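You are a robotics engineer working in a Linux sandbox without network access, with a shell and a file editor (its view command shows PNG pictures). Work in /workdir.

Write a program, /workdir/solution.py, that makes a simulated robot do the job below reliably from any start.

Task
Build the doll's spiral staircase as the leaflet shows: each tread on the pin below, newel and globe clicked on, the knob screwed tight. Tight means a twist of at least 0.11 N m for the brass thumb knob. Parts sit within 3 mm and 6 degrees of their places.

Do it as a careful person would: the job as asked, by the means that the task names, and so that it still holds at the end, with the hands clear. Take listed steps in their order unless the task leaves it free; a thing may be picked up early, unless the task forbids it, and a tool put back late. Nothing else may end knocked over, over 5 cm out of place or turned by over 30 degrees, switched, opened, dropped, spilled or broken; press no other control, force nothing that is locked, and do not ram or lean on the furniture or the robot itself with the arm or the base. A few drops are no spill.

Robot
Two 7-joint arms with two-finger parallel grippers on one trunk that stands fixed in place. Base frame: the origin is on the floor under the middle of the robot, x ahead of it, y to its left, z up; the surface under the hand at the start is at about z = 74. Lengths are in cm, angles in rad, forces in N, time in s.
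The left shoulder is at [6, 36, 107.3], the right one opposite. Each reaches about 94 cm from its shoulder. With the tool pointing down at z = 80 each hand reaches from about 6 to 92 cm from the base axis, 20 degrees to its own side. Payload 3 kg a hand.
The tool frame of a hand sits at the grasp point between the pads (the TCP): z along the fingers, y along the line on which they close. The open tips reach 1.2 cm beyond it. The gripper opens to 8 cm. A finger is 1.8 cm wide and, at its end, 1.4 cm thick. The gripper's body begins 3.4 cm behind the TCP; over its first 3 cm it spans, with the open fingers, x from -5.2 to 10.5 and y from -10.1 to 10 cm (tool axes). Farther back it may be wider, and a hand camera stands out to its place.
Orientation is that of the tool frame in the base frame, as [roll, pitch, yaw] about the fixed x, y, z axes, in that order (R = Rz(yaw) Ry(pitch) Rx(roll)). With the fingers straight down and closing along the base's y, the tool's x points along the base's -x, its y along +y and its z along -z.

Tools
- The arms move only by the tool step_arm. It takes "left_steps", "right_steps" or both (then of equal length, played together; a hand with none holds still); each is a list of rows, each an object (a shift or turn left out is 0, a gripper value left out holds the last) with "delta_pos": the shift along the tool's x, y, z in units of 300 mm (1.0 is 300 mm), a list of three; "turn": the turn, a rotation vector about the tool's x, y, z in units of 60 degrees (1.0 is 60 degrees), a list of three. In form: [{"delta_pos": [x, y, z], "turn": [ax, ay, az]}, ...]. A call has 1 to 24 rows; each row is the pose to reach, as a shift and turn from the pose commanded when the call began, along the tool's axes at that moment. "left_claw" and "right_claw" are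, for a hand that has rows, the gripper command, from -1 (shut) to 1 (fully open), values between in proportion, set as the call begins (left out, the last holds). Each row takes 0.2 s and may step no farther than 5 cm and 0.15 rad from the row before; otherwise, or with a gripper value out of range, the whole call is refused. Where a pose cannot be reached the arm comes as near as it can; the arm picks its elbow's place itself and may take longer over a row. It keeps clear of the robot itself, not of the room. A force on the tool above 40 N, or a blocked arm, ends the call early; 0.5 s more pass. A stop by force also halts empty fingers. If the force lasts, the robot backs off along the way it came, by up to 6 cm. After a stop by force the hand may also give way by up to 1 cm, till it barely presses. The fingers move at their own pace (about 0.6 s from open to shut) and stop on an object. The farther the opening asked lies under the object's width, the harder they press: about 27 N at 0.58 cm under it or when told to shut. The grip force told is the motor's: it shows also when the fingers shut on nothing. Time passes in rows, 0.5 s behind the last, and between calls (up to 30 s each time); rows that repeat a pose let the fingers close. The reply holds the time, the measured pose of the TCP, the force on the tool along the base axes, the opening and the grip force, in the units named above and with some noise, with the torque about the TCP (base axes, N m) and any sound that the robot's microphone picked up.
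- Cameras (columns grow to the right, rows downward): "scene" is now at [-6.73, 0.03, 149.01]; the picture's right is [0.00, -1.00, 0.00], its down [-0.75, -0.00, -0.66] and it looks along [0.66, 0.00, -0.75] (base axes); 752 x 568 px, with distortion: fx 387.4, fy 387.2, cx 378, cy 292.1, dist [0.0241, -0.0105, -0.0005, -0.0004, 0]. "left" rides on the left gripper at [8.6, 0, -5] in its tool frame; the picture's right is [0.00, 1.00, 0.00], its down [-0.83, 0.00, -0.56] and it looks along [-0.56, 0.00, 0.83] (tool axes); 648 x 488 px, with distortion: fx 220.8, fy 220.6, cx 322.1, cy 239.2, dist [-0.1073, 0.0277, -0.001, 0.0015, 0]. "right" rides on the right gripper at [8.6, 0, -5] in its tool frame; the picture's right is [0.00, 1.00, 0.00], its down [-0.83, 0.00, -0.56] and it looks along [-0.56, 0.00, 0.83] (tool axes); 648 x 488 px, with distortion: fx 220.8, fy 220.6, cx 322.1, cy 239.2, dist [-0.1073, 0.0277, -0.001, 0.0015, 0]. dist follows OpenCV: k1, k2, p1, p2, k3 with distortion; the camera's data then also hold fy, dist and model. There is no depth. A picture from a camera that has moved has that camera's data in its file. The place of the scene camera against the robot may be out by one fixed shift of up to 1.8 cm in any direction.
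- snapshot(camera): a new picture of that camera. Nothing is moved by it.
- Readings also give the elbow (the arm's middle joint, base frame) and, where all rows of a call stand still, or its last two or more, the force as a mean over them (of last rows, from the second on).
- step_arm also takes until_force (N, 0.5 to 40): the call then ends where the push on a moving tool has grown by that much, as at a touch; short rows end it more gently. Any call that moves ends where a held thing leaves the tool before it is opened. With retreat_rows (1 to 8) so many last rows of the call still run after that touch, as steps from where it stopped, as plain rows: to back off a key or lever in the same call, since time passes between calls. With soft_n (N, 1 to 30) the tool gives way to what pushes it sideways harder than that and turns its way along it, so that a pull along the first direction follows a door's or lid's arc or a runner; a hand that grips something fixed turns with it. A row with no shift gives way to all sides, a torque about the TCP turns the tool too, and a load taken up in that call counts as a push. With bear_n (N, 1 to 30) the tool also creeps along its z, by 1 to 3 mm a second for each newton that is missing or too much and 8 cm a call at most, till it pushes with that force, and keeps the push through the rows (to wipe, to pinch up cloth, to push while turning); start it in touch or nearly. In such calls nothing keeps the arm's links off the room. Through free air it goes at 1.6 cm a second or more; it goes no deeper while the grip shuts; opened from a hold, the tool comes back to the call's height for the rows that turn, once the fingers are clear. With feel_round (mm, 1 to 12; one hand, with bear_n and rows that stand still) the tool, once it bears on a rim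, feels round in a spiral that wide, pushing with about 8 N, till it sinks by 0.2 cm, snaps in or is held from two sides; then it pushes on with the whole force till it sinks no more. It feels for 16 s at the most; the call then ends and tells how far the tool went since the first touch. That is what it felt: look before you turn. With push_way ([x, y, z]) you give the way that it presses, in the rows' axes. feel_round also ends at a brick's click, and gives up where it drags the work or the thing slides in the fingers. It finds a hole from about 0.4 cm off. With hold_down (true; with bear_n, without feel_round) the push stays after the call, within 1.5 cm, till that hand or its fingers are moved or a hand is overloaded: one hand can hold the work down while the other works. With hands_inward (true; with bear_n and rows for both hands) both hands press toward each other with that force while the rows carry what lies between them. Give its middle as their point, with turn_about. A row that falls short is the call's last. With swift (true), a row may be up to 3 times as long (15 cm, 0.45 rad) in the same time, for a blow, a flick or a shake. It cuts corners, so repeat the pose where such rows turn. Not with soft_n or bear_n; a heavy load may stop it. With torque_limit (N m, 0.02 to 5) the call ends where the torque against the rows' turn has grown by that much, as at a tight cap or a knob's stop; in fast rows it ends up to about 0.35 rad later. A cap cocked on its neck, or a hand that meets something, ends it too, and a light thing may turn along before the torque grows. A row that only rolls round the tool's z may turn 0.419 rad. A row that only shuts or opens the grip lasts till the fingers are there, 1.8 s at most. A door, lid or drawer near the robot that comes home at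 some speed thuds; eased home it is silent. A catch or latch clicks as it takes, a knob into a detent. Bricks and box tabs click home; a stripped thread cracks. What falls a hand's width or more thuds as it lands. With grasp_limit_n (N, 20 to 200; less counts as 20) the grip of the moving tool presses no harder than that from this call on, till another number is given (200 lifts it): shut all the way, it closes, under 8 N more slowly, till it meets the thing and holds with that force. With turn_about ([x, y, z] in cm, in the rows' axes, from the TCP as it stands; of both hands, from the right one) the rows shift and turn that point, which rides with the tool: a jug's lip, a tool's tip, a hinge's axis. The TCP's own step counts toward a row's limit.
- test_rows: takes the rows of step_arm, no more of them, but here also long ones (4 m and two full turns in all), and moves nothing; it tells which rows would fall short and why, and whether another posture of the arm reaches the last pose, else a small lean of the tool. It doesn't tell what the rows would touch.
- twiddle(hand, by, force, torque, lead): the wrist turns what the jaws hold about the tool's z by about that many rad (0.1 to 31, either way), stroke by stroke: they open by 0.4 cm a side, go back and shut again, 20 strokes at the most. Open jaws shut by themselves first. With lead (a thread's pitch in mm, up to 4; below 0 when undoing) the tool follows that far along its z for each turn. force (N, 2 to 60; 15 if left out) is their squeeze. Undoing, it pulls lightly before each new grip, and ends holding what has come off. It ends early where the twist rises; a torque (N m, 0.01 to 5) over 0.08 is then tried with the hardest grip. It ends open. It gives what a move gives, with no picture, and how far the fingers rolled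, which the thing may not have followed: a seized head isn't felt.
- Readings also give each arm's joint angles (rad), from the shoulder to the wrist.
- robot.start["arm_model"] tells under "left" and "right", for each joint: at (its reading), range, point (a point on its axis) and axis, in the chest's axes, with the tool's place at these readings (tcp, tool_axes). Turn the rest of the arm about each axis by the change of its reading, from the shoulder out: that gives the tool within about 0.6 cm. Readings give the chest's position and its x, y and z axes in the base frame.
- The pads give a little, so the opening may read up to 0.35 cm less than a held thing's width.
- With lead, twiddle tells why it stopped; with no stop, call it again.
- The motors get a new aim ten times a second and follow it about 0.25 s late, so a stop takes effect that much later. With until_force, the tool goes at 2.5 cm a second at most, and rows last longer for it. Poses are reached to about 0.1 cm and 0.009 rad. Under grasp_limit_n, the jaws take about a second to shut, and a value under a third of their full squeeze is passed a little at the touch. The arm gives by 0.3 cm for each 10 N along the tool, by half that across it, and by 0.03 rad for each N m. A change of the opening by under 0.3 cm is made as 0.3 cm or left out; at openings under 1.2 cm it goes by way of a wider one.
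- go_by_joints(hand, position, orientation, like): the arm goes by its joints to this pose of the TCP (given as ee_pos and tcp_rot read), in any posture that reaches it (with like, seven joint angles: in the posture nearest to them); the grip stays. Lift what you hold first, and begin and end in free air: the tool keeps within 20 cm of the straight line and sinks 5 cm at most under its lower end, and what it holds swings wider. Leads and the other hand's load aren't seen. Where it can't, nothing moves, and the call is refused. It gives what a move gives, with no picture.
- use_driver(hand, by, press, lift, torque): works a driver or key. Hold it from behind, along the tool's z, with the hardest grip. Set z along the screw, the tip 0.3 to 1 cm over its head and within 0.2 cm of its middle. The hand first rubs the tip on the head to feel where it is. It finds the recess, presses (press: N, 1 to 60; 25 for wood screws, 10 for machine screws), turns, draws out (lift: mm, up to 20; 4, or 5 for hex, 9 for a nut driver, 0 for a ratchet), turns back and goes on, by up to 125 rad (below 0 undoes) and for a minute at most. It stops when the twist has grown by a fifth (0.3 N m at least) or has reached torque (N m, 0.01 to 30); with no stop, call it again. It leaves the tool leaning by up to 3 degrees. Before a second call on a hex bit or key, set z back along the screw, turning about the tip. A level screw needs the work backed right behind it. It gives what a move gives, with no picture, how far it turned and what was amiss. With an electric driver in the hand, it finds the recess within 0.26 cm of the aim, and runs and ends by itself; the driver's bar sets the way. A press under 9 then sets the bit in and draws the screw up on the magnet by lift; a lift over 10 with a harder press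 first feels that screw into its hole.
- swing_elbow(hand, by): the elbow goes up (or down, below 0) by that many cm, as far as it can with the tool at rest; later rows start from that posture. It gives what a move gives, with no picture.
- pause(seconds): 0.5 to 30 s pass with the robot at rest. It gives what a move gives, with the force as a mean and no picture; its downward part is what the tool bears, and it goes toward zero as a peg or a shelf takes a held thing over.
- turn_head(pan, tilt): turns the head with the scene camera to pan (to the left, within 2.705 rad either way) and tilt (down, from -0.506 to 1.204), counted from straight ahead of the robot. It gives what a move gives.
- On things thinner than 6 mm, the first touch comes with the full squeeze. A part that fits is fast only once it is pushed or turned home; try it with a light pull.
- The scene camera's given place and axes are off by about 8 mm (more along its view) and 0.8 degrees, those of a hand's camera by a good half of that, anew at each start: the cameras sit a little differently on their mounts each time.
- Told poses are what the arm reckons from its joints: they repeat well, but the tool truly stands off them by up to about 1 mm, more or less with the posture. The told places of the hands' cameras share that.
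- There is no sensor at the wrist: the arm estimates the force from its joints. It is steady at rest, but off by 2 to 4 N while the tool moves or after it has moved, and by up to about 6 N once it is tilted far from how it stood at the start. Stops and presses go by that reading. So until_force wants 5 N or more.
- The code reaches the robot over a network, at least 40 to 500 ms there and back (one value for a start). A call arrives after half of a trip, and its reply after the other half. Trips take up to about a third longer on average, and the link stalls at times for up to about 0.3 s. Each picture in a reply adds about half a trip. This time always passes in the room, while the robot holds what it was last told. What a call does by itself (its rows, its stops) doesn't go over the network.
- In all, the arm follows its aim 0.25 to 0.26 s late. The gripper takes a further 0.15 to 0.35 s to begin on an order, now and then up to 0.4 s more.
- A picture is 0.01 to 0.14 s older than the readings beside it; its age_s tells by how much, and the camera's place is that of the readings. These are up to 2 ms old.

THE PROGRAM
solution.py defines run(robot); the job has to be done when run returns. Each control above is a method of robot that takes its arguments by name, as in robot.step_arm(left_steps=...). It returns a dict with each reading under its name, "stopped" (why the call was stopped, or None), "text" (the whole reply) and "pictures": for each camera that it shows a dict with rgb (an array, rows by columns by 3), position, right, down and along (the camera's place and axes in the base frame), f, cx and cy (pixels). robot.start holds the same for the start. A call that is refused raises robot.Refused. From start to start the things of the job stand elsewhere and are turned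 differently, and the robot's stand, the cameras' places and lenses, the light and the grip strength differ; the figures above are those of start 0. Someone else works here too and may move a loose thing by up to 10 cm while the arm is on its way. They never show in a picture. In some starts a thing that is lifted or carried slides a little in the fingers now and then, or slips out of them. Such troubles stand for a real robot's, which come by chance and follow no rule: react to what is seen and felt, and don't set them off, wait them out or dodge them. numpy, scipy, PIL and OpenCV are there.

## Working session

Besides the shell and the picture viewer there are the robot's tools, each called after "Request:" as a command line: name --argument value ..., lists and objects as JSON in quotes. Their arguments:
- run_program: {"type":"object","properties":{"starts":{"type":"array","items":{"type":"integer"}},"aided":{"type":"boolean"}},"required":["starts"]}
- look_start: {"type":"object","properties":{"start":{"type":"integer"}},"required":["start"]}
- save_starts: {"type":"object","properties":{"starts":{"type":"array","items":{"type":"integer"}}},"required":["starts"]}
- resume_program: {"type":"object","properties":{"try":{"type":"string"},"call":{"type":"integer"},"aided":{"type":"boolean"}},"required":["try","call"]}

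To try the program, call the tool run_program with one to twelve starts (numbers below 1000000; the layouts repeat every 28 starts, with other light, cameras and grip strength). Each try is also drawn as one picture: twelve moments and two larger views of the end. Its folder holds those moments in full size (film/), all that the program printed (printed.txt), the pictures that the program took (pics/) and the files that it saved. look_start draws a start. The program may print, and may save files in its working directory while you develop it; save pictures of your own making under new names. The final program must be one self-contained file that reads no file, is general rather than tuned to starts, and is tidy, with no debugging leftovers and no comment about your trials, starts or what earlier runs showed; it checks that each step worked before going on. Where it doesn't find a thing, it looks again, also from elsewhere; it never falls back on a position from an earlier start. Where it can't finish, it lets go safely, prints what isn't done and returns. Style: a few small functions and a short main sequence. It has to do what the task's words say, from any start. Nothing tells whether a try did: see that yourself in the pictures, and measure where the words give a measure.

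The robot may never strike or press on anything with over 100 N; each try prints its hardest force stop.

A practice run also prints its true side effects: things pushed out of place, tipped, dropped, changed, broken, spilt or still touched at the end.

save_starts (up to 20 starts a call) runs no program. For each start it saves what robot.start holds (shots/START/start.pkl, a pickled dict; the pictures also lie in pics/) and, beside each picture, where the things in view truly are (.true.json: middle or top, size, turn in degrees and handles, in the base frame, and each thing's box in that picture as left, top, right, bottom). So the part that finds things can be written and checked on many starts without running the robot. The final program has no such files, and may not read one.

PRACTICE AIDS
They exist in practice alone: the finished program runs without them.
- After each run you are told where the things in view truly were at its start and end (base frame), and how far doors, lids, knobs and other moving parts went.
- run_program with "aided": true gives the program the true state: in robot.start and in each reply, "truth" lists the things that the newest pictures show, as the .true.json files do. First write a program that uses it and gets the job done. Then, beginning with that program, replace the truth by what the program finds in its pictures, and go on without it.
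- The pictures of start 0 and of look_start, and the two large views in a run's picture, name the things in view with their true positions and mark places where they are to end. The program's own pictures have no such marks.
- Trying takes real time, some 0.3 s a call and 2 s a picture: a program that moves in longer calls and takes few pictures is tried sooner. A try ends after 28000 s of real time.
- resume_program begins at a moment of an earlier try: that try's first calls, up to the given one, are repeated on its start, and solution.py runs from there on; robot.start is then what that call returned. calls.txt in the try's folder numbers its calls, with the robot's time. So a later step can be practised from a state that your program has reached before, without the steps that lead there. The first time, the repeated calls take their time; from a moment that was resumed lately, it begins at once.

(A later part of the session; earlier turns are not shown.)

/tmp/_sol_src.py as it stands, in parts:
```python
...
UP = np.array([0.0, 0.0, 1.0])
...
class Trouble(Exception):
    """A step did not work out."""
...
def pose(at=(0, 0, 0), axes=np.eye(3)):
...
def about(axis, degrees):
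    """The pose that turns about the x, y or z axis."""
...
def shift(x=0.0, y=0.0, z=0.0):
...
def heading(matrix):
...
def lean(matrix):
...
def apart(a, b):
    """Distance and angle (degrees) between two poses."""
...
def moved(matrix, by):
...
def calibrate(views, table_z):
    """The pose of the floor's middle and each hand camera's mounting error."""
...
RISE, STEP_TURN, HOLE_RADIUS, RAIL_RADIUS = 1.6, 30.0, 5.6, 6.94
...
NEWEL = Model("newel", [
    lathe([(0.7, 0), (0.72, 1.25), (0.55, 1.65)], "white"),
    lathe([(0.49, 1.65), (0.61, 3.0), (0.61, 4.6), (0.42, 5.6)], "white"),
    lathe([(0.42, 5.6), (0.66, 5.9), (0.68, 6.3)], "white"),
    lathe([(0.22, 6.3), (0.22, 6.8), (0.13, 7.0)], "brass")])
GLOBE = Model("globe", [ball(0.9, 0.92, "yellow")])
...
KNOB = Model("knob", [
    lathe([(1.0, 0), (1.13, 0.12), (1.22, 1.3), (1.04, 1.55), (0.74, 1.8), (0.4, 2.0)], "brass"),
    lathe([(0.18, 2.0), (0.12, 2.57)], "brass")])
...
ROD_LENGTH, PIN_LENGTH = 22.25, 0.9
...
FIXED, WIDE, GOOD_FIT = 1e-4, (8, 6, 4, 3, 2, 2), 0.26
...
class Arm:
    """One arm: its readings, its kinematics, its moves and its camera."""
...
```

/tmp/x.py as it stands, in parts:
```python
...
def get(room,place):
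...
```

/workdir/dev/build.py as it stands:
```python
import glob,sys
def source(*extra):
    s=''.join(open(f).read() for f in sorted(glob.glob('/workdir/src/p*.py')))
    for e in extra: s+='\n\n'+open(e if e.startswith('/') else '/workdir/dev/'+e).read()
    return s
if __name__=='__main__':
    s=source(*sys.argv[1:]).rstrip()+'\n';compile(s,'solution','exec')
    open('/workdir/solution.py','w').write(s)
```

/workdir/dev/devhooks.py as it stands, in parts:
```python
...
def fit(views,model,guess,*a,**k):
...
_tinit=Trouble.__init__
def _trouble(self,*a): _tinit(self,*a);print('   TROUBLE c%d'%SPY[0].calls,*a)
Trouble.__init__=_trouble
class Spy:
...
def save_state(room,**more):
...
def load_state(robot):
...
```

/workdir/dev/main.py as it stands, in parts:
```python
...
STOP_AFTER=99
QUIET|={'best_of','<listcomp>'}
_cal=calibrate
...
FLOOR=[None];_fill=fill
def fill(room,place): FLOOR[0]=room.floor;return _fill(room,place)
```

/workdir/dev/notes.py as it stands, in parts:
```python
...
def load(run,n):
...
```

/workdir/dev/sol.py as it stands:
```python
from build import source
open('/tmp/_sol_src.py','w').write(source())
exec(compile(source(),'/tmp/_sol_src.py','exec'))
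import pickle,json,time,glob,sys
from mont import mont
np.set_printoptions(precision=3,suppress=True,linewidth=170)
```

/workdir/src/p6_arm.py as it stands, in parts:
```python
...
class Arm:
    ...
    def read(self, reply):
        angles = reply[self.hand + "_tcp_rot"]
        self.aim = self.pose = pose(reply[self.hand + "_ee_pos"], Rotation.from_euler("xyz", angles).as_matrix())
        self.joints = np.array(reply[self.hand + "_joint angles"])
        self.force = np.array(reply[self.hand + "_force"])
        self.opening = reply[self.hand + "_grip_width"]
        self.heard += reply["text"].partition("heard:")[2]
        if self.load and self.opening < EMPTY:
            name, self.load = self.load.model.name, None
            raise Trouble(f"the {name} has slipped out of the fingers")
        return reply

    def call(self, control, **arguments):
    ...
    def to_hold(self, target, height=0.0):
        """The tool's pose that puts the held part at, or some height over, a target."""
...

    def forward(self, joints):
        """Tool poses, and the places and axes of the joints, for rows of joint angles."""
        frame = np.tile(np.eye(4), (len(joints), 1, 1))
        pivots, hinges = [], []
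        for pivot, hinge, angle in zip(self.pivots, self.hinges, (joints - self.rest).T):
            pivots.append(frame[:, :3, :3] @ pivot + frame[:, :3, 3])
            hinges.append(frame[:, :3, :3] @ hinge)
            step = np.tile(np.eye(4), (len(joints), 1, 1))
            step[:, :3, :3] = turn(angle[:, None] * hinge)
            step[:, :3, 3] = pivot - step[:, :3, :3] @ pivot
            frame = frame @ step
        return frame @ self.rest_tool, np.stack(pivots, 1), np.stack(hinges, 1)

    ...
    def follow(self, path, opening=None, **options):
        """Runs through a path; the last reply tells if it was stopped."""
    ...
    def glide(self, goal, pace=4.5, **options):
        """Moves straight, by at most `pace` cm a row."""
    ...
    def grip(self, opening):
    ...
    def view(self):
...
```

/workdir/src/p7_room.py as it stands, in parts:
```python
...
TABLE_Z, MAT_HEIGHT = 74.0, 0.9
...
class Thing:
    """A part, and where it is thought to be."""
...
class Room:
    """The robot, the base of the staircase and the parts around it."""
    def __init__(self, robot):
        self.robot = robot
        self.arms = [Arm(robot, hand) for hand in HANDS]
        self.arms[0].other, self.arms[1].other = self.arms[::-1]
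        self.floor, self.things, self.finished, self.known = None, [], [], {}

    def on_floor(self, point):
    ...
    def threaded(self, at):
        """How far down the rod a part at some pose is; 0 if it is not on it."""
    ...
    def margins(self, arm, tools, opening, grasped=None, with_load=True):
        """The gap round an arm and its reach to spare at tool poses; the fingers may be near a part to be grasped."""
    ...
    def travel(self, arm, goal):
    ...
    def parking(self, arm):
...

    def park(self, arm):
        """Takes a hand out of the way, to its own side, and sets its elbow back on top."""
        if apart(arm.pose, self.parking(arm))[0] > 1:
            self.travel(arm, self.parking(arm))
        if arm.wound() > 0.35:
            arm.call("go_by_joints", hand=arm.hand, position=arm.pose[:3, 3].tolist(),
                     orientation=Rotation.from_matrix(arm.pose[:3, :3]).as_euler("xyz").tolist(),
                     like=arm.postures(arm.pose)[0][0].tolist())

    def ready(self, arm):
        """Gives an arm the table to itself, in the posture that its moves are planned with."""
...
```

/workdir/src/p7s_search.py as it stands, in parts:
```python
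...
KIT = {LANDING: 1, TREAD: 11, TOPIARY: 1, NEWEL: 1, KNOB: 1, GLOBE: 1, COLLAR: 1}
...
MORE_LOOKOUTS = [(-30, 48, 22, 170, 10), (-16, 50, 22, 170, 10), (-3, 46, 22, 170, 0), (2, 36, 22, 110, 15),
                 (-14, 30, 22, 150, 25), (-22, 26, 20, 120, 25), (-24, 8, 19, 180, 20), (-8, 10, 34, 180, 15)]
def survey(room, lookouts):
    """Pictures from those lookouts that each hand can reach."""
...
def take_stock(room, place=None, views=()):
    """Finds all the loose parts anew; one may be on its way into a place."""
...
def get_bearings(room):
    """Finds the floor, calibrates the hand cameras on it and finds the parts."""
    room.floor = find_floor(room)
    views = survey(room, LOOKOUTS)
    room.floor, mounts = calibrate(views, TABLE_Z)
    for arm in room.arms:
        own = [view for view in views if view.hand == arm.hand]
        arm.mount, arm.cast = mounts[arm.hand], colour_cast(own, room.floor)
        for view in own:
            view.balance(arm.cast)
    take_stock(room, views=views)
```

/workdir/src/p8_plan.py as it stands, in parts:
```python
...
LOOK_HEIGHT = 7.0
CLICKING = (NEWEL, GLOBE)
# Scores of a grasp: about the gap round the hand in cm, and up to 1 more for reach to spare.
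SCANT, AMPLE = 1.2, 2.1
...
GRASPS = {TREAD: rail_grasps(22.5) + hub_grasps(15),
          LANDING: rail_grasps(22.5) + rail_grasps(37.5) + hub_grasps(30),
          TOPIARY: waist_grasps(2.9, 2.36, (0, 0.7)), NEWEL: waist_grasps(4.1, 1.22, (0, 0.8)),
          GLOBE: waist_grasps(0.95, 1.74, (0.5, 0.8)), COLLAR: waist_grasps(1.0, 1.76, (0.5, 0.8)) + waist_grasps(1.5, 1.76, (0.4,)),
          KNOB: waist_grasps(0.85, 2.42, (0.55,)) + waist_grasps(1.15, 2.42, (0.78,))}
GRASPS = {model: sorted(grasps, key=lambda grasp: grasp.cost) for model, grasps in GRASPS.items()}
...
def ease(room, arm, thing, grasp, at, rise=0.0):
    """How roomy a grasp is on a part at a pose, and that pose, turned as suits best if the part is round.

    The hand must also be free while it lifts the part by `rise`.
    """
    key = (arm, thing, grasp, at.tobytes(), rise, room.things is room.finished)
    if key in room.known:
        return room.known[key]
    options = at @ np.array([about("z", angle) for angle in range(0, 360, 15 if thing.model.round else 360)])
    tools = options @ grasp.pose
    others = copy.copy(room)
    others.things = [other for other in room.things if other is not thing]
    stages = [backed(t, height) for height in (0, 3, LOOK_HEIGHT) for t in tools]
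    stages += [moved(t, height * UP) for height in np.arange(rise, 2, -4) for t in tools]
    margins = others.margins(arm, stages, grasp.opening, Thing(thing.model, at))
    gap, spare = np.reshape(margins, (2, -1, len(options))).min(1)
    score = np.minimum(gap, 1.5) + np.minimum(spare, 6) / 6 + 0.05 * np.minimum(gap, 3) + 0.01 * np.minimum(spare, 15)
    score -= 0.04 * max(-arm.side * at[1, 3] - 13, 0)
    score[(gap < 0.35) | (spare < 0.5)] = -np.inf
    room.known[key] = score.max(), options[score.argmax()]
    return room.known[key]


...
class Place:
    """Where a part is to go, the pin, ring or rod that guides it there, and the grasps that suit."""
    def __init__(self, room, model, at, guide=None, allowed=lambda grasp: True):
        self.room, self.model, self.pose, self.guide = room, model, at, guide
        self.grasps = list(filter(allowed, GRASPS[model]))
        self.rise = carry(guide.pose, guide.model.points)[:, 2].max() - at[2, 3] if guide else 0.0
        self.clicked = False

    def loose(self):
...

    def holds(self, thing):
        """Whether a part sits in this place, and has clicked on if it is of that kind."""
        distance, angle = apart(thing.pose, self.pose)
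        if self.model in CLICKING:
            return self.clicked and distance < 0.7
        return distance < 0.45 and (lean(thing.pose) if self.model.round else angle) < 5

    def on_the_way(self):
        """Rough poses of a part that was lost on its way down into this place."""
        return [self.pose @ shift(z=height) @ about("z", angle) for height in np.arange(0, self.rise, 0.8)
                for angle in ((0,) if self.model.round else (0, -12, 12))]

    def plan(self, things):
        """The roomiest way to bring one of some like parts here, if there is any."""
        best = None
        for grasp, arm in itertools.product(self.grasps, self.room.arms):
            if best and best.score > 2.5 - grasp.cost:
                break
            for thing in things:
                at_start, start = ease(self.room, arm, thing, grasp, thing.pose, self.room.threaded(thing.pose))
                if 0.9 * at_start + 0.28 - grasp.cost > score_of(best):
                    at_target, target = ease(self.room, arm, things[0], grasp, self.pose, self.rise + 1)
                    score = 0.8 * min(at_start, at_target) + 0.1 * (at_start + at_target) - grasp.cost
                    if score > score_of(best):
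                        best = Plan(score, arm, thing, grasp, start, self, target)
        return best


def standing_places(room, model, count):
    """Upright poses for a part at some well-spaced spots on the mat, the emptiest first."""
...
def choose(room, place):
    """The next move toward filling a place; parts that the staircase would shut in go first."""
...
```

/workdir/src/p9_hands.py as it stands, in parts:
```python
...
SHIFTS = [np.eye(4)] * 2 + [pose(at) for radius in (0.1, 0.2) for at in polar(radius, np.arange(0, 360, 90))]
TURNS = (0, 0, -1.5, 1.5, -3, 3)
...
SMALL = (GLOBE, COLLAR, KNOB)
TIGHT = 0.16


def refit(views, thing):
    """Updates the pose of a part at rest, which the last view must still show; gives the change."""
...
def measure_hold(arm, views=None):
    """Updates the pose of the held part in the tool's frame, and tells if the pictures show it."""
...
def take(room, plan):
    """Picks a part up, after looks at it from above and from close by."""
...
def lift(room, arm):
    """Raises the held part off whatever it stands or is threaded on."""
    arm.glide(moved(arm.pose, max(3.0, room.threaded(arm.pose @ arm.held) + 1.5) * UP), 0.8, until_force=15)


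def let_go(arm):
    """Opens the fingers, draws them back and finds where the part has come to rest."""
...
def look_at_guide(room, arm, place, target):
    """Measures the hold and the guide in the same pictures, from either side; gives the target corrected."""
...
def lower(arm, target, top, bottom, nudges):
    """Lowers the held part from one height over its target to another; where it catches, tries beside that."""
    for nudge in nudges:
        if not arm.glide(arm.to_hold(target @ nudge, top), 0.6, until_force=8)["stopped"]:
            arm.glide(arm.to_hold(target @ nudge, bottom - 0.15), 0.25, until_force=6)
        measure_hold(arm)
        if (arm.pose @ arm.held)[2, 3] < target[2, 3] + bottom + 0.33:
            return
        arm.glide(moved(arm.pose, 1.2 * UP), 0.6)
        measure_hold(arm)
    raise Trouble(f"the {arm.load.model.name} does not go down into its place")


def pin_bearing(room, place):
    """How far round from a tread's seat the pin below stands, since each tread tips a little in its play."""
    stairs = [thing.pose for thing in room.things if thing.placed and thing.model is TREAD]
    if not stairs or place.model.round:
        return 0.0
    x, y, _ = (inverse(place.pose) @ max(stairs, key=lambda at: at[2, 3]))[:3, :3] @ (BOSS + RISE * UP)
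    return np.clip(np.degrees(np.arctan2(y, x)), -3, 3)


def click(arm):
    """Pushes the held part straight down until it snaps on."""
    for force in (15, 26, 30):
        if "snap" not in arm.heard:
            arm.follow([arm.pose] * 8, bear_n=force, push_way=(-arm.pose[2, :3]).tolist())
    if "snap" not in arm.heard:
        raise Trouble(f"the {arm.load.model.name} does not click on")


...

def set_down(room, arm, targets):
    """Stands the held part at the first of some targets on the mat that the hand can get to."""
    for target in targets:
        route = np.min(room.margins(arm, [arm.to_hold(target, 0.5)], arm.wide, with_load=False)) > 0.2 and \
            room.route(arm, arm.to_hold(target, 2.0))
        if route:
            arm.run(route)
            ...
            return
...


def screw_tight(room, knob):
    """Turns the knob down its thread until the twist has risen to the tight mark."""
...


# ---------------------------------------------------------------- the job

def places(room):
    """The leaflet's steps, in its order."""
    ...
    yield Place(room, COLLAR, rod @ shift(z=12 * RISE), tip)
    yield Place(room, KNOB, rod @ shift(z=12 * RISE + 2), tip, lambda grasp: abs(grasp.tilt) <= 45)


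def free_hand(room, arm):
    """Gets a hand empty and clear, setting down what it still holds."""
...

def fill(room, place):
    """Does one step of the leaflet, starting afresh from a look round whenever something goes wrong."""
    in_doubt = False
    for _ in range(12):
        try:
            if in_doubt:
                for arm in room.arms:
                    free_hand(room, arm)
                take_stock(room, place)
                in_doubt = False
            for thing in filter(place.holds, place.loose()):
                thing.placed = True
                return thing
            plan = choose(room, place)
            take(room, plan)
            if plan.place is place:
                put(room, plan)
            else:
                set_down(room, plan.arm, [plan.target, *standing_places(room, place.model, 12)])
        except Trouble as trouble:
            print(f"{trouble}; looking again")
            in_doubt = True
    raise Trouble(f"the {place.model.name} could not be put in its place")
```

```bash
cd /workdir; awk 'NR>1{printf "%s:%s %.1f  ", $1, substr($4,1,4), $2-p} {p=$2} NR%15==0{print ""}' runs/018_start0/calls.txt | head -21; echo; grep STATE runs/0{18,19,20,21,22}_start0/printed.txt; python - <<'E'
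import os,glob
for r in ('018','021','022','027'):
    d=f'/workdir/runs/{r}_start0'
    t0=os.path.getmtime(d+'/solution.py')
    print(r,[(f[-7:-4],round(os.path.getmtime(f)-t0)) for f in sorted(glob.glob(d+'/state*.pkl'))], round(os.path.getmtime(d+'/printed.txt')-t0))
d='/workdir/runs/027_start0';t0=os.path.getmtime(d+'/solution.py')
print([(f[-7:-4],round(os.path.getmtime(f)-t0)) for f in sorted(glob.glob(d+'/note*.pkl'))])
E
```

```text
2:step 2.0  3:step 1.0  4:step 2.1  5:turn 1.1  6:snap 0.1  7:step 1.9  8:step 0.8  9:step 2.0  10:snap 0.1  11:step 2.0  12:snap 0.1  13:step 1.9  14:snap 0.0  15:step 2.3  
16:snap 0.0  17:step 2.1  18:snap 0.1  19:step 2.2  20:snap 0.1  21:step 1.9  22:snap 0.0  23:step 2.5  24:snap 0.1  25:step 5.0  26:snap 0.1  27:step 2.7  28:snap 0.0  29:step 4.7  30:step 0.8  
31:step 2.4  32:snap 0.1  33:step 2.0  34:snap 0.1  35:step 1.9  36:snap 0.1  37:step 2.2  38:snap 0.1  39:step 2.1  40:snap 0.0  41:step 2.3  42:snap 0.1  43:step 1.8  44:snap 0.1  45:step 2.4  
46:snap 0.1  47:step 5.1  48:snap 0.1  49:step 2.6  50:snap 0.1  51:paus 25.4  52:step 4.2  53:step 2.2  54:snap 0.1  55:step 2.6  56:snap 0.0  57:step 2.9  58:step 1.2  59:step 2.3  60:step 5.1  
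61:snap 0.1  62:step 3.9  63:step 1.0  64:step 2.0  65:snap 0.0  66:step 2.5  67:snap 0.1  68:step 5.5  69:step 1.4  70:step 1.2  71:step 5.5  72:step 1.3  73:snap 0.1  74:step 2.5  75:snap 0.1  
76:step 2.7  77:step 1.1  78:step 2.4  79:step 5.8  80:step 4.9  81:snap 0.1  82:step 5.4  83:step 1.4  84:step 2.2  85:snap 0.1  86:step 1.6  87:step 2.0  88:snap 0.1  89:step 2.4  90:snap 0.1  
91:paus 1.1  92:step 1.3  93:step 5.5  94:step 5.0  95:snap 0.1  96:step 2.3  97:snap 0.1  98:step 2.6  99:step 1.2  100:step 2.3  101:step 5.1  102:snap 0.1  103:step 3.2  104:step 1.3  105:step 2.8  
106:snap 0.0  107:step 2.5  108:step 1.4  109:step 2.0  110:snap 0.0  111:step 2.6  112:snap 0.1  113:paus 1.1  114:step 7.1  115:step 4.0  116:step 1.0  117:step 5.4  118:step 2.0  119:snap 0.0  120:step 1.5  
121:snap 0.1  122:step 2.6  123:step 1.2  124:step 2.3  125:step 4.6  126:snap 0.0  127:step 3.2  128:snap 0.0  129:step 3.3  130:step 1.5  131:step 2.1  132:snap 0.1  133:step 2.0  134:snap 0.0  135:step 1.6  
136:step 2.0  137:snap 0.1  138:step 2.0  139:snap 0.0  140:step 1.6  141:step 2.0  142:snap 0.1  143:step 1.9  144:snap 0.1  145:step 1.6  146:step 2.0  147:snap 0.1  148:step 1.9  149:snap 0.1  150:step 1.6  
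151:step 2.0  152:snap 0.1  153:step 1.9  154:snap 0.1  155:step 1.6  156:step 2.1  157:snap 0.0  158:step 2.0  159:snap 0.1  160:step 1.5  161:step 2.7  162:snap 0.0  163:step 2.4  164:step 2.2  165:step 2.0  
166:step 2.0  167:snap 0.1  168:step 2.8  169:snap 0.1  170:paus 1.1  171:step 1.5  172:step 5.5  173:step 2.8  174:snap 0.0  175:step 1.7  176:snap 0.1  177:step 2.6  178:step 1.2  179:step 2.3  180:step 5.5  
181:step 5.4  182:step 5.0  183:snap 0.1  184:step 3.1  185:snap 0.1  186:step 3.8  187:step 1.3  188:step 4.2  189:snap 0.1  190:step 5.9  191:step 5.5  192:step 1.8  193:step 3.0  194:snap 0.0  195:step 2.0  
196:step 2.0  197:snap 0.1  198:step 2.4  199:snap 0.1  200:paus 1.1  201:step 1.4  202:step 5.5  203:step 1.1  204:snap 0.1  205:step 1.7  206:snap 0.1  207:step 2.9  208:step 1.5  209:step 2.4  210:step 5.4  
211:step 5.4  212:step 1.8  213:snap 0.0  214:step 3.2  215:snap 0.0  216:step 3.9  217:step 1.4  218:step 4.1  219:snap 0.1  220:step 6.0  221:step 5.5  222:step 0.8  223:step 2.7  224:snap 0.1  225:step 1.6  
226:step 1.9  227:snap 0.1  228:step 2.4  229:snap 0.1  230:paus 1.1  231:step 5.8  232:step 5.2  233:step 1.0  234:step 5.4  235:step 2.6  236:snap 0.1  237:step 1.7  238:snap 0.0  239:step 2.7  240:step 1.2  
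241:step 2.3  242:step 5.5  243:step 5.4  244:step 6.3  245:step 1.2  246:snap 0.0  247:step 3.1  248:snap 0.0  249:step 3.4  250:step 1.4  251:step 4.1  252:snap 0.1  253:step 5.9  254:step 4.9  255:step 3.2  
256:snap 0.1  257:step 1.6  258:step 2.0  259:snap 0.1  260:step 2.4  261:snap 0.1  262:paus 1.1  263:step 1.1  264:step 5.5  265:step 5.0  266:snap 0.0  267:step 1.7  268:snap 0.1  269:step 2.7  270:step 1.2  
271:step 2.3  272:step 5.7  273:step 2.8  274:snap 0.1  275:step 2.7  276:snap 0.1  277:step 3.2  278:step 1.3  279:step 4.0  280:snap 0.1  281:step 6.0  282:step 4.1  283:step 2.9  284:snap 0.1  285:step 1.7  
286:step 2.2  287:snap 0.0  288:step 2.4  289:snap 0.1  290:paus 1.2  291:step 6.3  292:step 5.2  293:go_b 3.3  294:step 0.8  295:step 5.4  296:step 5.0  297:snap 0.1  298:step 1.7  299:snap 0.1  300:step 2.6  
301:step 1.4  302:step 2.3  303:step 5.9  304:step 2.0  305:snap 0.1  306:step 3.0  307:snap 0.0  308:step 6.4  309:step 1.0  310:step 1.3  311:step 4.0  312:snap 0.1  313:step 6.0  314:step 3.4  315:step 1.8  

runs/018_start0/printed.txt:STATE call 51 time 92.6
runs/018_start0/printed.txt:STATE call 91 time 173.8
runs/018_start0/printed.txt:STATE call 113 time 216.4
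runs/018_start0/printed.txt:STATE call 170 time 305.9
runs/018_start0/printed.txt:STATE call 200 time 376.1
runs/018_start0/printed.txt:STATE call 230 time 440.4
runs/018_start0/printed.txt:STATE call 262 time 520.3
runs/018_start0/printed.txt:STATE call 290 time 580.6
runs/018_start0/printed.txt:STATE call 685 time 1436.9
runs/020_start0/printed.txt:STATE call 721 time 1508.1
runs/020_start0/printed.txt:STATE call 751 time 1570.2
runs/020_start0/printed.txt:STATE call 782 time 1636.8
runs/020_start0/printed.txt:STATE call 816 time 1705.2
runs/020_start0/printed.txt:STATE call 846 time 1763.0
runs/022_start0/printed.txt:STATE call 744 time 1573.5
runs/022_start0/printed.txt:STATE call 774 time 1648.4
runs/022_start0/printed.txt:STATE call 805 time 1730.5
runs/022_start0/printed.txt:STATE call 834 time 1799.2
runs/022_start0/printed.txt:STATE call 864 time 1859.5
018 [('051', 148), ('091', 268), ('113', 339), ('170', 523), ('200', 631), ('230', 740), ('262', 880), ('290', 980), ('685', 2629)] 4609grep: runs/021_start0/printed.txt: No such file or directory
Traceback (most recent call last):
  File "<stdin>", line 4, in <module>
FileNotFoundError: [Errno 2] No such file or directory: '/workdir/runs/021_start0/solution.py'
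```

```bash
cd /workdir; python - <<'E'
p='src/p9_hands.py';s=open(p).read()
def rep(a,b,cnt=1):
    global s
    assert s.count(a)>=1,a
    s=s.replace(a,b)
rep('TIGHT = 0.16\n','TIGHT, LEAD = 0.16, 0.1\n')
rep('''    arm.glide(moved(arm.pose, max(3.0, room.threaded(arm.pose @ arm.held) + 1.5) * UP), 0.8, until_force=15)
''','''    height = max(3.0, room.threaded(arm.pose @ arm.held) + 1.5)
    if arm.glide(moved(arm.pose, height * UP), 0.8, until_force=15)["stopped"]:
        raise Trouble(f"the {arm.load.model.name} does not come up freely")
''')
a=s.index('def click(');b=s.index('def set_down')
s=s[:a]+'''def press(arm, force, rows=2, **options):
    """Bears straight down with the held part."""
    return arm.follow([arm.pose] * rows, bear_n=force, push_way=(-arm.pose[2, :3]).tolist(), **options)


def feel_in(arm, target, top, force=8):
    """Lowers a small held part onto its guide and feels round until it has sunk into its place."""
    for _ in range(3):
        if not arm.glide(arm.to_hold(target, top), 0.6, until_force=8)["stopped"]:
            arm.glide(arm.to_hold(target, -0.15), 0.25, until_force=6)
        for _ in range(2):
            if "sank" in (press(arm, force, feel_round=5)["stopped"] or "") or "snap" in arm.heard:
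                measure_hold(arm)
                if arm.height_over(target) < 0.25 or "snap" in arm.heard:
                    return
        arm.glide(moved(arm.pose, 1.2 * UP), 0.6)
        measure_hold(arm)
    raise Trouble(f"the {arm.load.model.name} does not find its way on")


def click(arm):
    """Pushes the held part straight down until it snaps on."""
    for force in (15, 26, 30):
        if "snap" not in arm.heard:
            press(arm, force, 8)
    if "snap" not in arm.heard:
        raise Trouble(f"the {arm.load.model.name} does not click on")


def start_thread(arm, target, top):
    """Sets the held knob on the rod and turns it until a light pull no longer lifts it."""
    for attempt in range(3):
        feel_in(arm, target @ about("z", 50 * attempt), top)
        knob = arm.pose @ arm.held
        arm.follow([arm.to_hold(knob @ about("z", -angle)) for angle in range(8, 65 + 50 * attempt, 8)])
        if arm.glide(moved(arm.pose, 0.7 * UP), 0.15, until_force=7)["stopped"]:
            return
    raise Trouble("the knob does not take to its thread")


def thread_on(room, arm, place, target):
    """Slides a held tread down the rod and onto the pin of the one below."""
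    lower(arm, target, place.rise + 0.5, place.rise - 1.7, SHIFTS)
    bearing = pin_bearing(room, place)
    lower(arm, target, 1.3, 0, [about("z", bearing + angle) for angle in TURNS])
    arm.glide(arm.to_hold(target), 0.25, until_force=6)


def put(room, plan):
    """Brings the held part down its guide into its place, makes it fast if it is of that kind, and lets go."""
    arm, thing, place, model = plan.arm, plan.thing, plan.place, plan.thing.model
    target, top = look_at_guide(room, arm, place, plan.target), place.rise + 0.5
    way = [arm.to_hold(target, height) for height in np.linspace(0, top, 8)]
    if np.min(room.margins(arm, way, arm.wide, with_load=False)) < 0.1:
        raise Trouble(f"the {model.name} sits too far askew in the fingers")
    room.travel(arm, arm.to_hold(target, top + 0.7))
    arm.heard = ""
    if model is KNOB:
        start_thread(arm, target, top)
    elif model in SMALL:
        feel_in(arm, target, top, 20 if model in CLICKING else 8)
    elif model.round:
        lower(arm, target, top, 0, SHIFTS)
    else:
        thread_on(room, arm, place, target)
    if model in CLICKING:
        click(arm)
    thing.placed = model in FASTENED
    views = let_go(arm)
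    thing.pose = moved(target, max((thing.pose - target)[2, 3], 0) * UP)
    if not thing.placed:
        refit(views, thing)


'''+s[b:]
rep('''        if (arm.pose @ arm.held)[2, 3] < target[2, 3] + bottom + 0.33:''','''        if arm.height_over(target) < bottom + 0.33:''')
rep('''    if not stairs or place.model.round:''','''    if not stairs:''')
a=s.index('def screw_tight');b=s.index('# ---------------------------------------------------------------- the job')
s=s[:a]+'''def screw_tight(room):
    """Turns the knob down its thread until the twist has risen to the tight mark."""
    knob, grasp = next(thing for thing in room.things if thing.model is KNOB), GRASPS[KNOB][0]
    arm = max(room.arms, key=lambda arm: ease(room, arm, knob, grasp, knob.pose, 3)[0] - arm.is_parked(room))
    room.ready(arm)
    arm.wide = grasp.opening
    arm.grip(arm.wide)
    room.travel(arm, moved(ease(room, arm, knob, grasp, knob.pose, 3)[1] @ grasp.pose, 2 * UP))
    for _ in range(6):
        at = pose(knob.pose[:3, 3]) @ about("z", heading(arm.pose)) @ grasp.pose
        if arm.glide(at, 0.6, until_force=9)["stopped"]:
            raise Trouble("the fingers met something on the way to the knob")
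        reply = arm.call("twiddle", hand=arm.hand, by=13, torque=TIGHT, lead=10 * LEAD)
        knob.pose = moved(knob.pose, -LEAD * float(reply.get("fingers rolled", 0)) / (2 * np.pi) * UP)
        if reply["stopped"]:
            break
    arm.grip(arm.wide)
    arm.glide(moved(arm.pose, 3 * UP), 1.0)
    refit([arm.view()], knob)
    if "torque asked" not in (reply["stopped"] or "") or room.threaded(knob.pose) < 0.5:
        raise Trouble("the knob is not screwed down tight")


'''+s[b:]
rep('''    yield Place(room, KNOB, rod @ shift(z=12 * RISE + 2), tip, lambda grasp: abs(grasp.tilt) <= 45)''',
'''    yield Place(room, KNOB, rod @ shift(z=ROD_LENGTH - 0.25), tip, lambda grasp: grasp.tilt == 0)''')
a=s.index('def fill(')
s=s[:a]+'''def fill(room, place):
    """Does one step of the leaflet, starting afresh from a look round whenever something goes wrong."""
    in_doubt, room.setbacks = False, []
    for _ in range(16):
        plan = None
        try:
            if in_doubt:
                for arm in room.arms:
                    free_hand(room, arm)
                take_stock(room, place)
                in_doubt = False
            if place.is_filled():
                return
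            plan = choose(room, place)
            take(room, plan)
            if plan.place is place:
                put(room, plan)
            else:
                set_down(room, plan.arm, [plan.target, *standing_places(room, plan.thing.model, 12)])
        except Trouble as trouble:
            print(f"{trouble}; looking again")
            in_doubt = True
            room.setbacks.append(plan and (plan.arm, plan.grasp))
            if len(room.setbacks) > 6:
                break
    raise Trouble(f"the {place.model.name} could not be put in its place")


def tighten(room):
    for _ in range(3):
        try:
            return screw_tight(room)
        except Trouble as trouble:
            print(f"{trouble}; trying again")
            for arm in room.arms:
                free_hand(room, arm)
    raise Trouble("the knob could not be screwed tight")


def run(robot):
    room = Room(robot)
    try:
        get_bearings(room)
        steps = list(places(room))
        room.finished = [Thing(place.model, place.pose) for place in steps]
        for place in steps:
            fill(room, place)
        tighten(room)
        print("The staircase stands and its knob is tight.")
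    except Trouble as trouble:
        missing = {model.name: count - sum(thing.placed and thing.model is model for thing in room.things)
                   for model, count in KIT.items()}
        print(f"Not done: {trouble}. The knob is not tight; not in place:", {k: n for k, n in missing.items() if n})
    for arm in room.arms if room.floor is not None else ():
        with contextlib.suppress(Trouble):
            free_hand(room, arm)
            room.park(arm)
'''
open(p,'w').write(s)

p='src/p8_plan.py';s=open(p).read()
rep('CLICKING = (NEWEL, GLOBE)\n','CLICKING, FASTENED = (NEWEL, GLOBE), (NEWEL, GLOBE, KNOB)\n')
rep('''        self.clicked = False
''','')
a=s.index('    def holds(');b=s.index('    def on_the_way')
s=s[:a]+'''    def is_filled(self):
        """Whether a part sits here; a loose one that only has to rest here then counts as placed."""
        for thing in self.room.things:
            distance, angle = apart(thing.pose, self.pose)
            seated = distance < 0.45 and (lean(thing.pose) if self.model.round else angle) < 5
            if thing.model is self.model and (thing.placed if self.model in FASTENED else seated):
                thing.placed = True
                return True
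        return False

'''+s[b:]
rep('''                    score = 0.8 * min(at_start, at_target) + 0.1 * (at_start + at_target) - grasp.cost
''','''                    score = 0.8 * min(at_start, at_target) + 0.1 * (at_start + at_target) - grasp.cost
                    score -= 0.4 * self.room.setbacks.count((arm, grasp))
''')
rep('''    gap, spare = np.reshape(margins, (2, -1, len(options))).min(1)
''','''    margins = np.reshape(margins, (2, -1, len(options)))
    # A hand that draws back from a place need not get all the way up.
    margins[1, 2] += 2 * (rise > 0)
    gap, spare = margins.min(1)
''')
open(p,'w').write(s)

p='src/p7_room.py';s=open(p).read()
rep('''        self.floor, self.things, self.finished, self.known = None, [], [], {}
''','''        self.floor, self.things, self.finished = None, [], []
        # Scores of grasps worked out so far, and the grasps that have failed in the present step.
        self.known, self.setbacks = {}, []
''')
rep('''        if apart(arm.pose, self.parking(arm))[0] > 1:
''','''        if not self.is_parked(arm):
''')
rep('''    def park(self, arm):''','''    def is_parked(self, arm):
        return apart(arm.pose, self.parking(arm))[0] < 1

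    def park(self, arm):''')
open(p,'w').write(s)
p='src/p9_hands.py';s=open(p).read()
rep('arm.is_parked(room)','room.is_parked(arm)')
open(p,'w').write(s)

p='src/p6_arm.py';s=open(p).read()
rep('''    def forward(self, joints):''','''    def height_over(self, target):
        return (self.pose @ self.held)[2, 3] - target[2, 3]

    def forward(self, joints):''')
rep('''        self.force = np.array(reply[self.hand + "_force"])
''','')
open(p,'w').write(s)

p='src/p7s_search.py';s=open(p).read()
rep('''    room.floor, mounts = calibrate(views, TABLE_Z)
''','''    try:
        room.floor, mounts = calibrate(views, TABLE_Z)
    except Trouble:
        views += survey(room, MORE_LOOKOUTS)
        room.floor, mounts = calibrate(views, TABLE_Z)
''')
open(p,'w').write(s)
E
grep -n "fingers rolled" -r runs/027_start0/*.txt | head -2; python - <<'E'
import sys;sys.path.insert(0,'/workdir/dev')
from sol import *
g=GRASPS[KNOB][0];print(g.tilt,g.pose[:3,3],g.cost)
E
```

```text
runs/027_start0/printed.txt:47:['time_s: 418.3', 'fingers rolled: 13.998', 'strokes: 6'] ['stopped', 'text', 'time_s', 'fingers rolled', 'strokes', 'truth', 'pictures'] [66.23  2.07 99.53] [ 0.  -0.4 15.6] [ 0.7  0.1 -1.4] 3.79 -2.145
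runs/027_start0/printed.txt:49:['time_s: 480.0', 'fingers rolled: 13.998', 'strokes: 6'] ['stopped', 'text', 'time_s', 'fingers rolled', 'strokes', 'truth', 'pictures'] [66.24  2.03 99.42] [  0.   -0.1 113.3] [ 1.4  0.  -0.9] 3.79 -0.559
0 [0.  0.  1.4] 0.275
```

```bash
cd /workdir; for d in runs/008_*; do echo $d $(stat -c %y $d/solution.py | cut -c12-19) $(ls -l --time-style=full-iso $d | awk '$7>"00:00:01"{print substr($7,1,8)}' | sort | sed -n '1p;$p' | xargs); done; nproc; ps aux --sort=-%cpu | head -5 | cut -c1-200
```

```text
runs/008_start10 17:12:58 17:12:58 19:18:43
runs/008_start14 17:12:15 17:12:15 19:18:55
runs/008_start17 17:12:17 17:12:17 19:19:06
runs/008_start21 17:12:14 17:12:14 19:19:17
runs/008_start3 17:12:56 17:12:56 19:18:21
runs/008_start5 17:12:17 17:12:17 19:18:32
2
USER       PID %CPU %MEM    VSZ   RSS TTY      STAT START   TIME COMMAND
root         1  0.2  0.3  65940 13516 ?        S<Ll Dec26   1:11 /process_api --firecracker-init --addr 0.0.0.0:2024 --max-ws-buffer-size 32768 --block-local-connections --log-vsock-port 5002 --contro
root      4466  0.2  0.0      0     0 ?        I    Dec26   0:20 [kdamond.0]
root      5770  0.0  0.0      0     0 ?        I    00:08   0:00 [kworker/1:0-mm_percpu_wq]
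```

```bash
cd /workdir; python - <<'E'
p='src/p9_hands.py';s=open(p).read()
def rep(a,b,cnt=1):
    global s
    assert s.count(a)>=1,a
    s=s.replace(a,b)
a=s.index('def feel_in(');b=s.index('def click(')
s=s[:a]+'''def feel_in(arm, target, rise, force=8):
    """Lowers a small held part onto a guide that stands `rise` high, and feels round until it has sunk."""
    for _ in range(3):
        if not arm.glide(arm.to_hold(target, rise + 0.5), 0.6, until_force=8)["stopped"]:
            arm.glide(arm.to_hold(target, -0.15), 0.25, until_force=6)
        for _ in range(2):
            sank = "sank" in (press(arm, force, feel_round=5)["stopped"] or "")
            measure_hold(arm)
            if "snap" in arm.heard or sank and arm.height_over(target) < min(rise, 0.45):
                return
        arm.glide(moved(arm.pose, 1.2 * UP), 0.6)
        measure_hold(arm)
    raise Trouble(f"the {arm.load.model.name} does not find its way on")


'''+s[b:]
rep('def start_thread(arm, target, top):','def start_thread(arm, target, rise):')
rep('feel_in(arm, target @ about("z", 50 * attempt), top)','feel_in(arm, target @ about("z", 50 * attempt), rise)')
rep('start_thread(arm, target, top)','start_thread(arm, target, place.rise)')
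rep('feel_in(arm, target, top, 20 if','feel_in(arm, target, place.rise, 20 if')
rep('''    refit([arm.view()], knob)
    if "torque asked" not in (reply["stopped"] or "") or room.threaded(knob.pose) < 0.5:''','''    knob.pose, _ = fit([arm.view()], KNOB, knob.pose, ((0.03, 0.03, 0.5), FIXED))
    if "torque asked" not in (reply["stopped"] or "") or room.threaded(knob.pose) < 0.55:''')
rep('''    if not thing.placed:
        refit(views, thing)
''','''    if not thing.placed:
        refit(views, thing)
    if not place.is_filled():
        raise Trouble(f"the {model.name} does not sit right")
''')
rep('''            if plan.place is place:
                put(room, plan)
            else:
                set_down(room, plan.arm, [plan.target, *standing_places(room, plan.thing.model, 12)])
''','''            if plan.place is place:
                return put(room, plan)
            set_down(room, plan.arm, [plan.target, *standing_places(room, plan.thing.model, 12)])
''')
open(p,'w').write(s)
p='dev/main.py';s=open(p).read()
a=s.index('def run(robot)');b=s.index("QUIET|={'best_of'")
s=s[:a]+'''_run=run;_gb=get_bearings
def get_bearings(room):
    if room.floor is None: _gb(room);save_state(room);print('floor',room.floor[:3,3],heading(room.floor))
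def run(robot):
    global Room
    robot=Spy(robot);room,more=load_state(robot)
    if room: Room=lambda r:room
    _run(robot);summary()
LOG=[]
def summary():
    print('\\n'*3+'.'*1500);print('SUMMARY t',SPY[0].time,'calls',SPY[0].calls,'|',' | '.join(LOG))
'''+s[b:]
rep('def fill(room,place): FLOOR[0]=room.floor;return _fill(room,place)','''def fill(room,place):
    FLOOR[0]=room.floor;c=room.robot.calls;_fill(room,place)
    if room.robot.calls>c: save_state(room)
_call=Arm.call
def _armcall(self,control,**k):
    r=_call(self,control,**k)
    if control=='twiddle' or 'feel_round' in k: print('   FELT',self.robot.calls,[l for l in r['text'].split('\\n') if l.startswith(('fingers','strokes','the '))],self.pose[:3,3],self.opening)
    return r
Arm.call=_armcall''')
open(p,'w').write(s)
p='dev/devhooks.py';s=open(p).read()
rep("print('   TROUBLE c%d'%SPY[0].calls,*a)","print('   TROUBLE c%d'%SPY[0].calls,*a);LOG.append('c%d %s'%(SPY[0].calls,a[0]))")
open(p,'w').write(s)
E
python dev/build.py devhooks.py main.py && echo ok; OMP_NUM_THREADS=1 timeout 500 python dev/t9.py 7 3 & OMP_NUM_THREADS=1 timeout 500 python dev/t9.py 14 0; wait
```

```text
ok
7 [75.4  2. ] top:1.4l-30 new:2.7l0  0:2.3r55 1:2.0r55 2:2.4l55 3:2.0l55 4:1.6r55 5:1.6r55 6:2.2l55 7:1.5l65 8:1.4r30 9:2.0r30 10:1.6r0 11:2.4r45 col:1.3l0 knob:1.5l0 26
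3 [55.4  7. ] top:2.0l0 new:2.5l0  0:2.4r55 1:2.3r55 2:2.3l55 3:2.3l55 4:2.3l55 5:1.8l45 6:2.4l55 7:1.8l55 8:2.4l45 9:2.6l30 10:2.6l30 11:2.6r45 col:2.1r0 knob:2.2r0 16
14 [75.4 -3. ] top:0.6l15 new:2.7l0  0:(tre2.3l-15)2.3r55 1:2.4r55 2:2.3r55 3:1.7l55 4:(tre2.0l-25h)2.1r65 5:1.8r55 6:2.4l65 7:1.6l-55 8:2.4r45 9:2.5r30 10:2.3r-15 11:2.3r15 col:1.3r0 knob:1.6r0 120
0 [65.4  2. ] top:(col1.6r0)(top2.1r0)2.1l0 new:2.7l0  0:(tre2.4r30)2.4r55 1:2.4r55 2:2.4l55 3:2.3l55 4:2.0l55 5:2.3r55 6:2.4l55 7:2.3r65 8:2.4l45 9:2.6l15 10:2.0r15 11:2.3r15 col:2.1l0 knob:2.1l0 40
```

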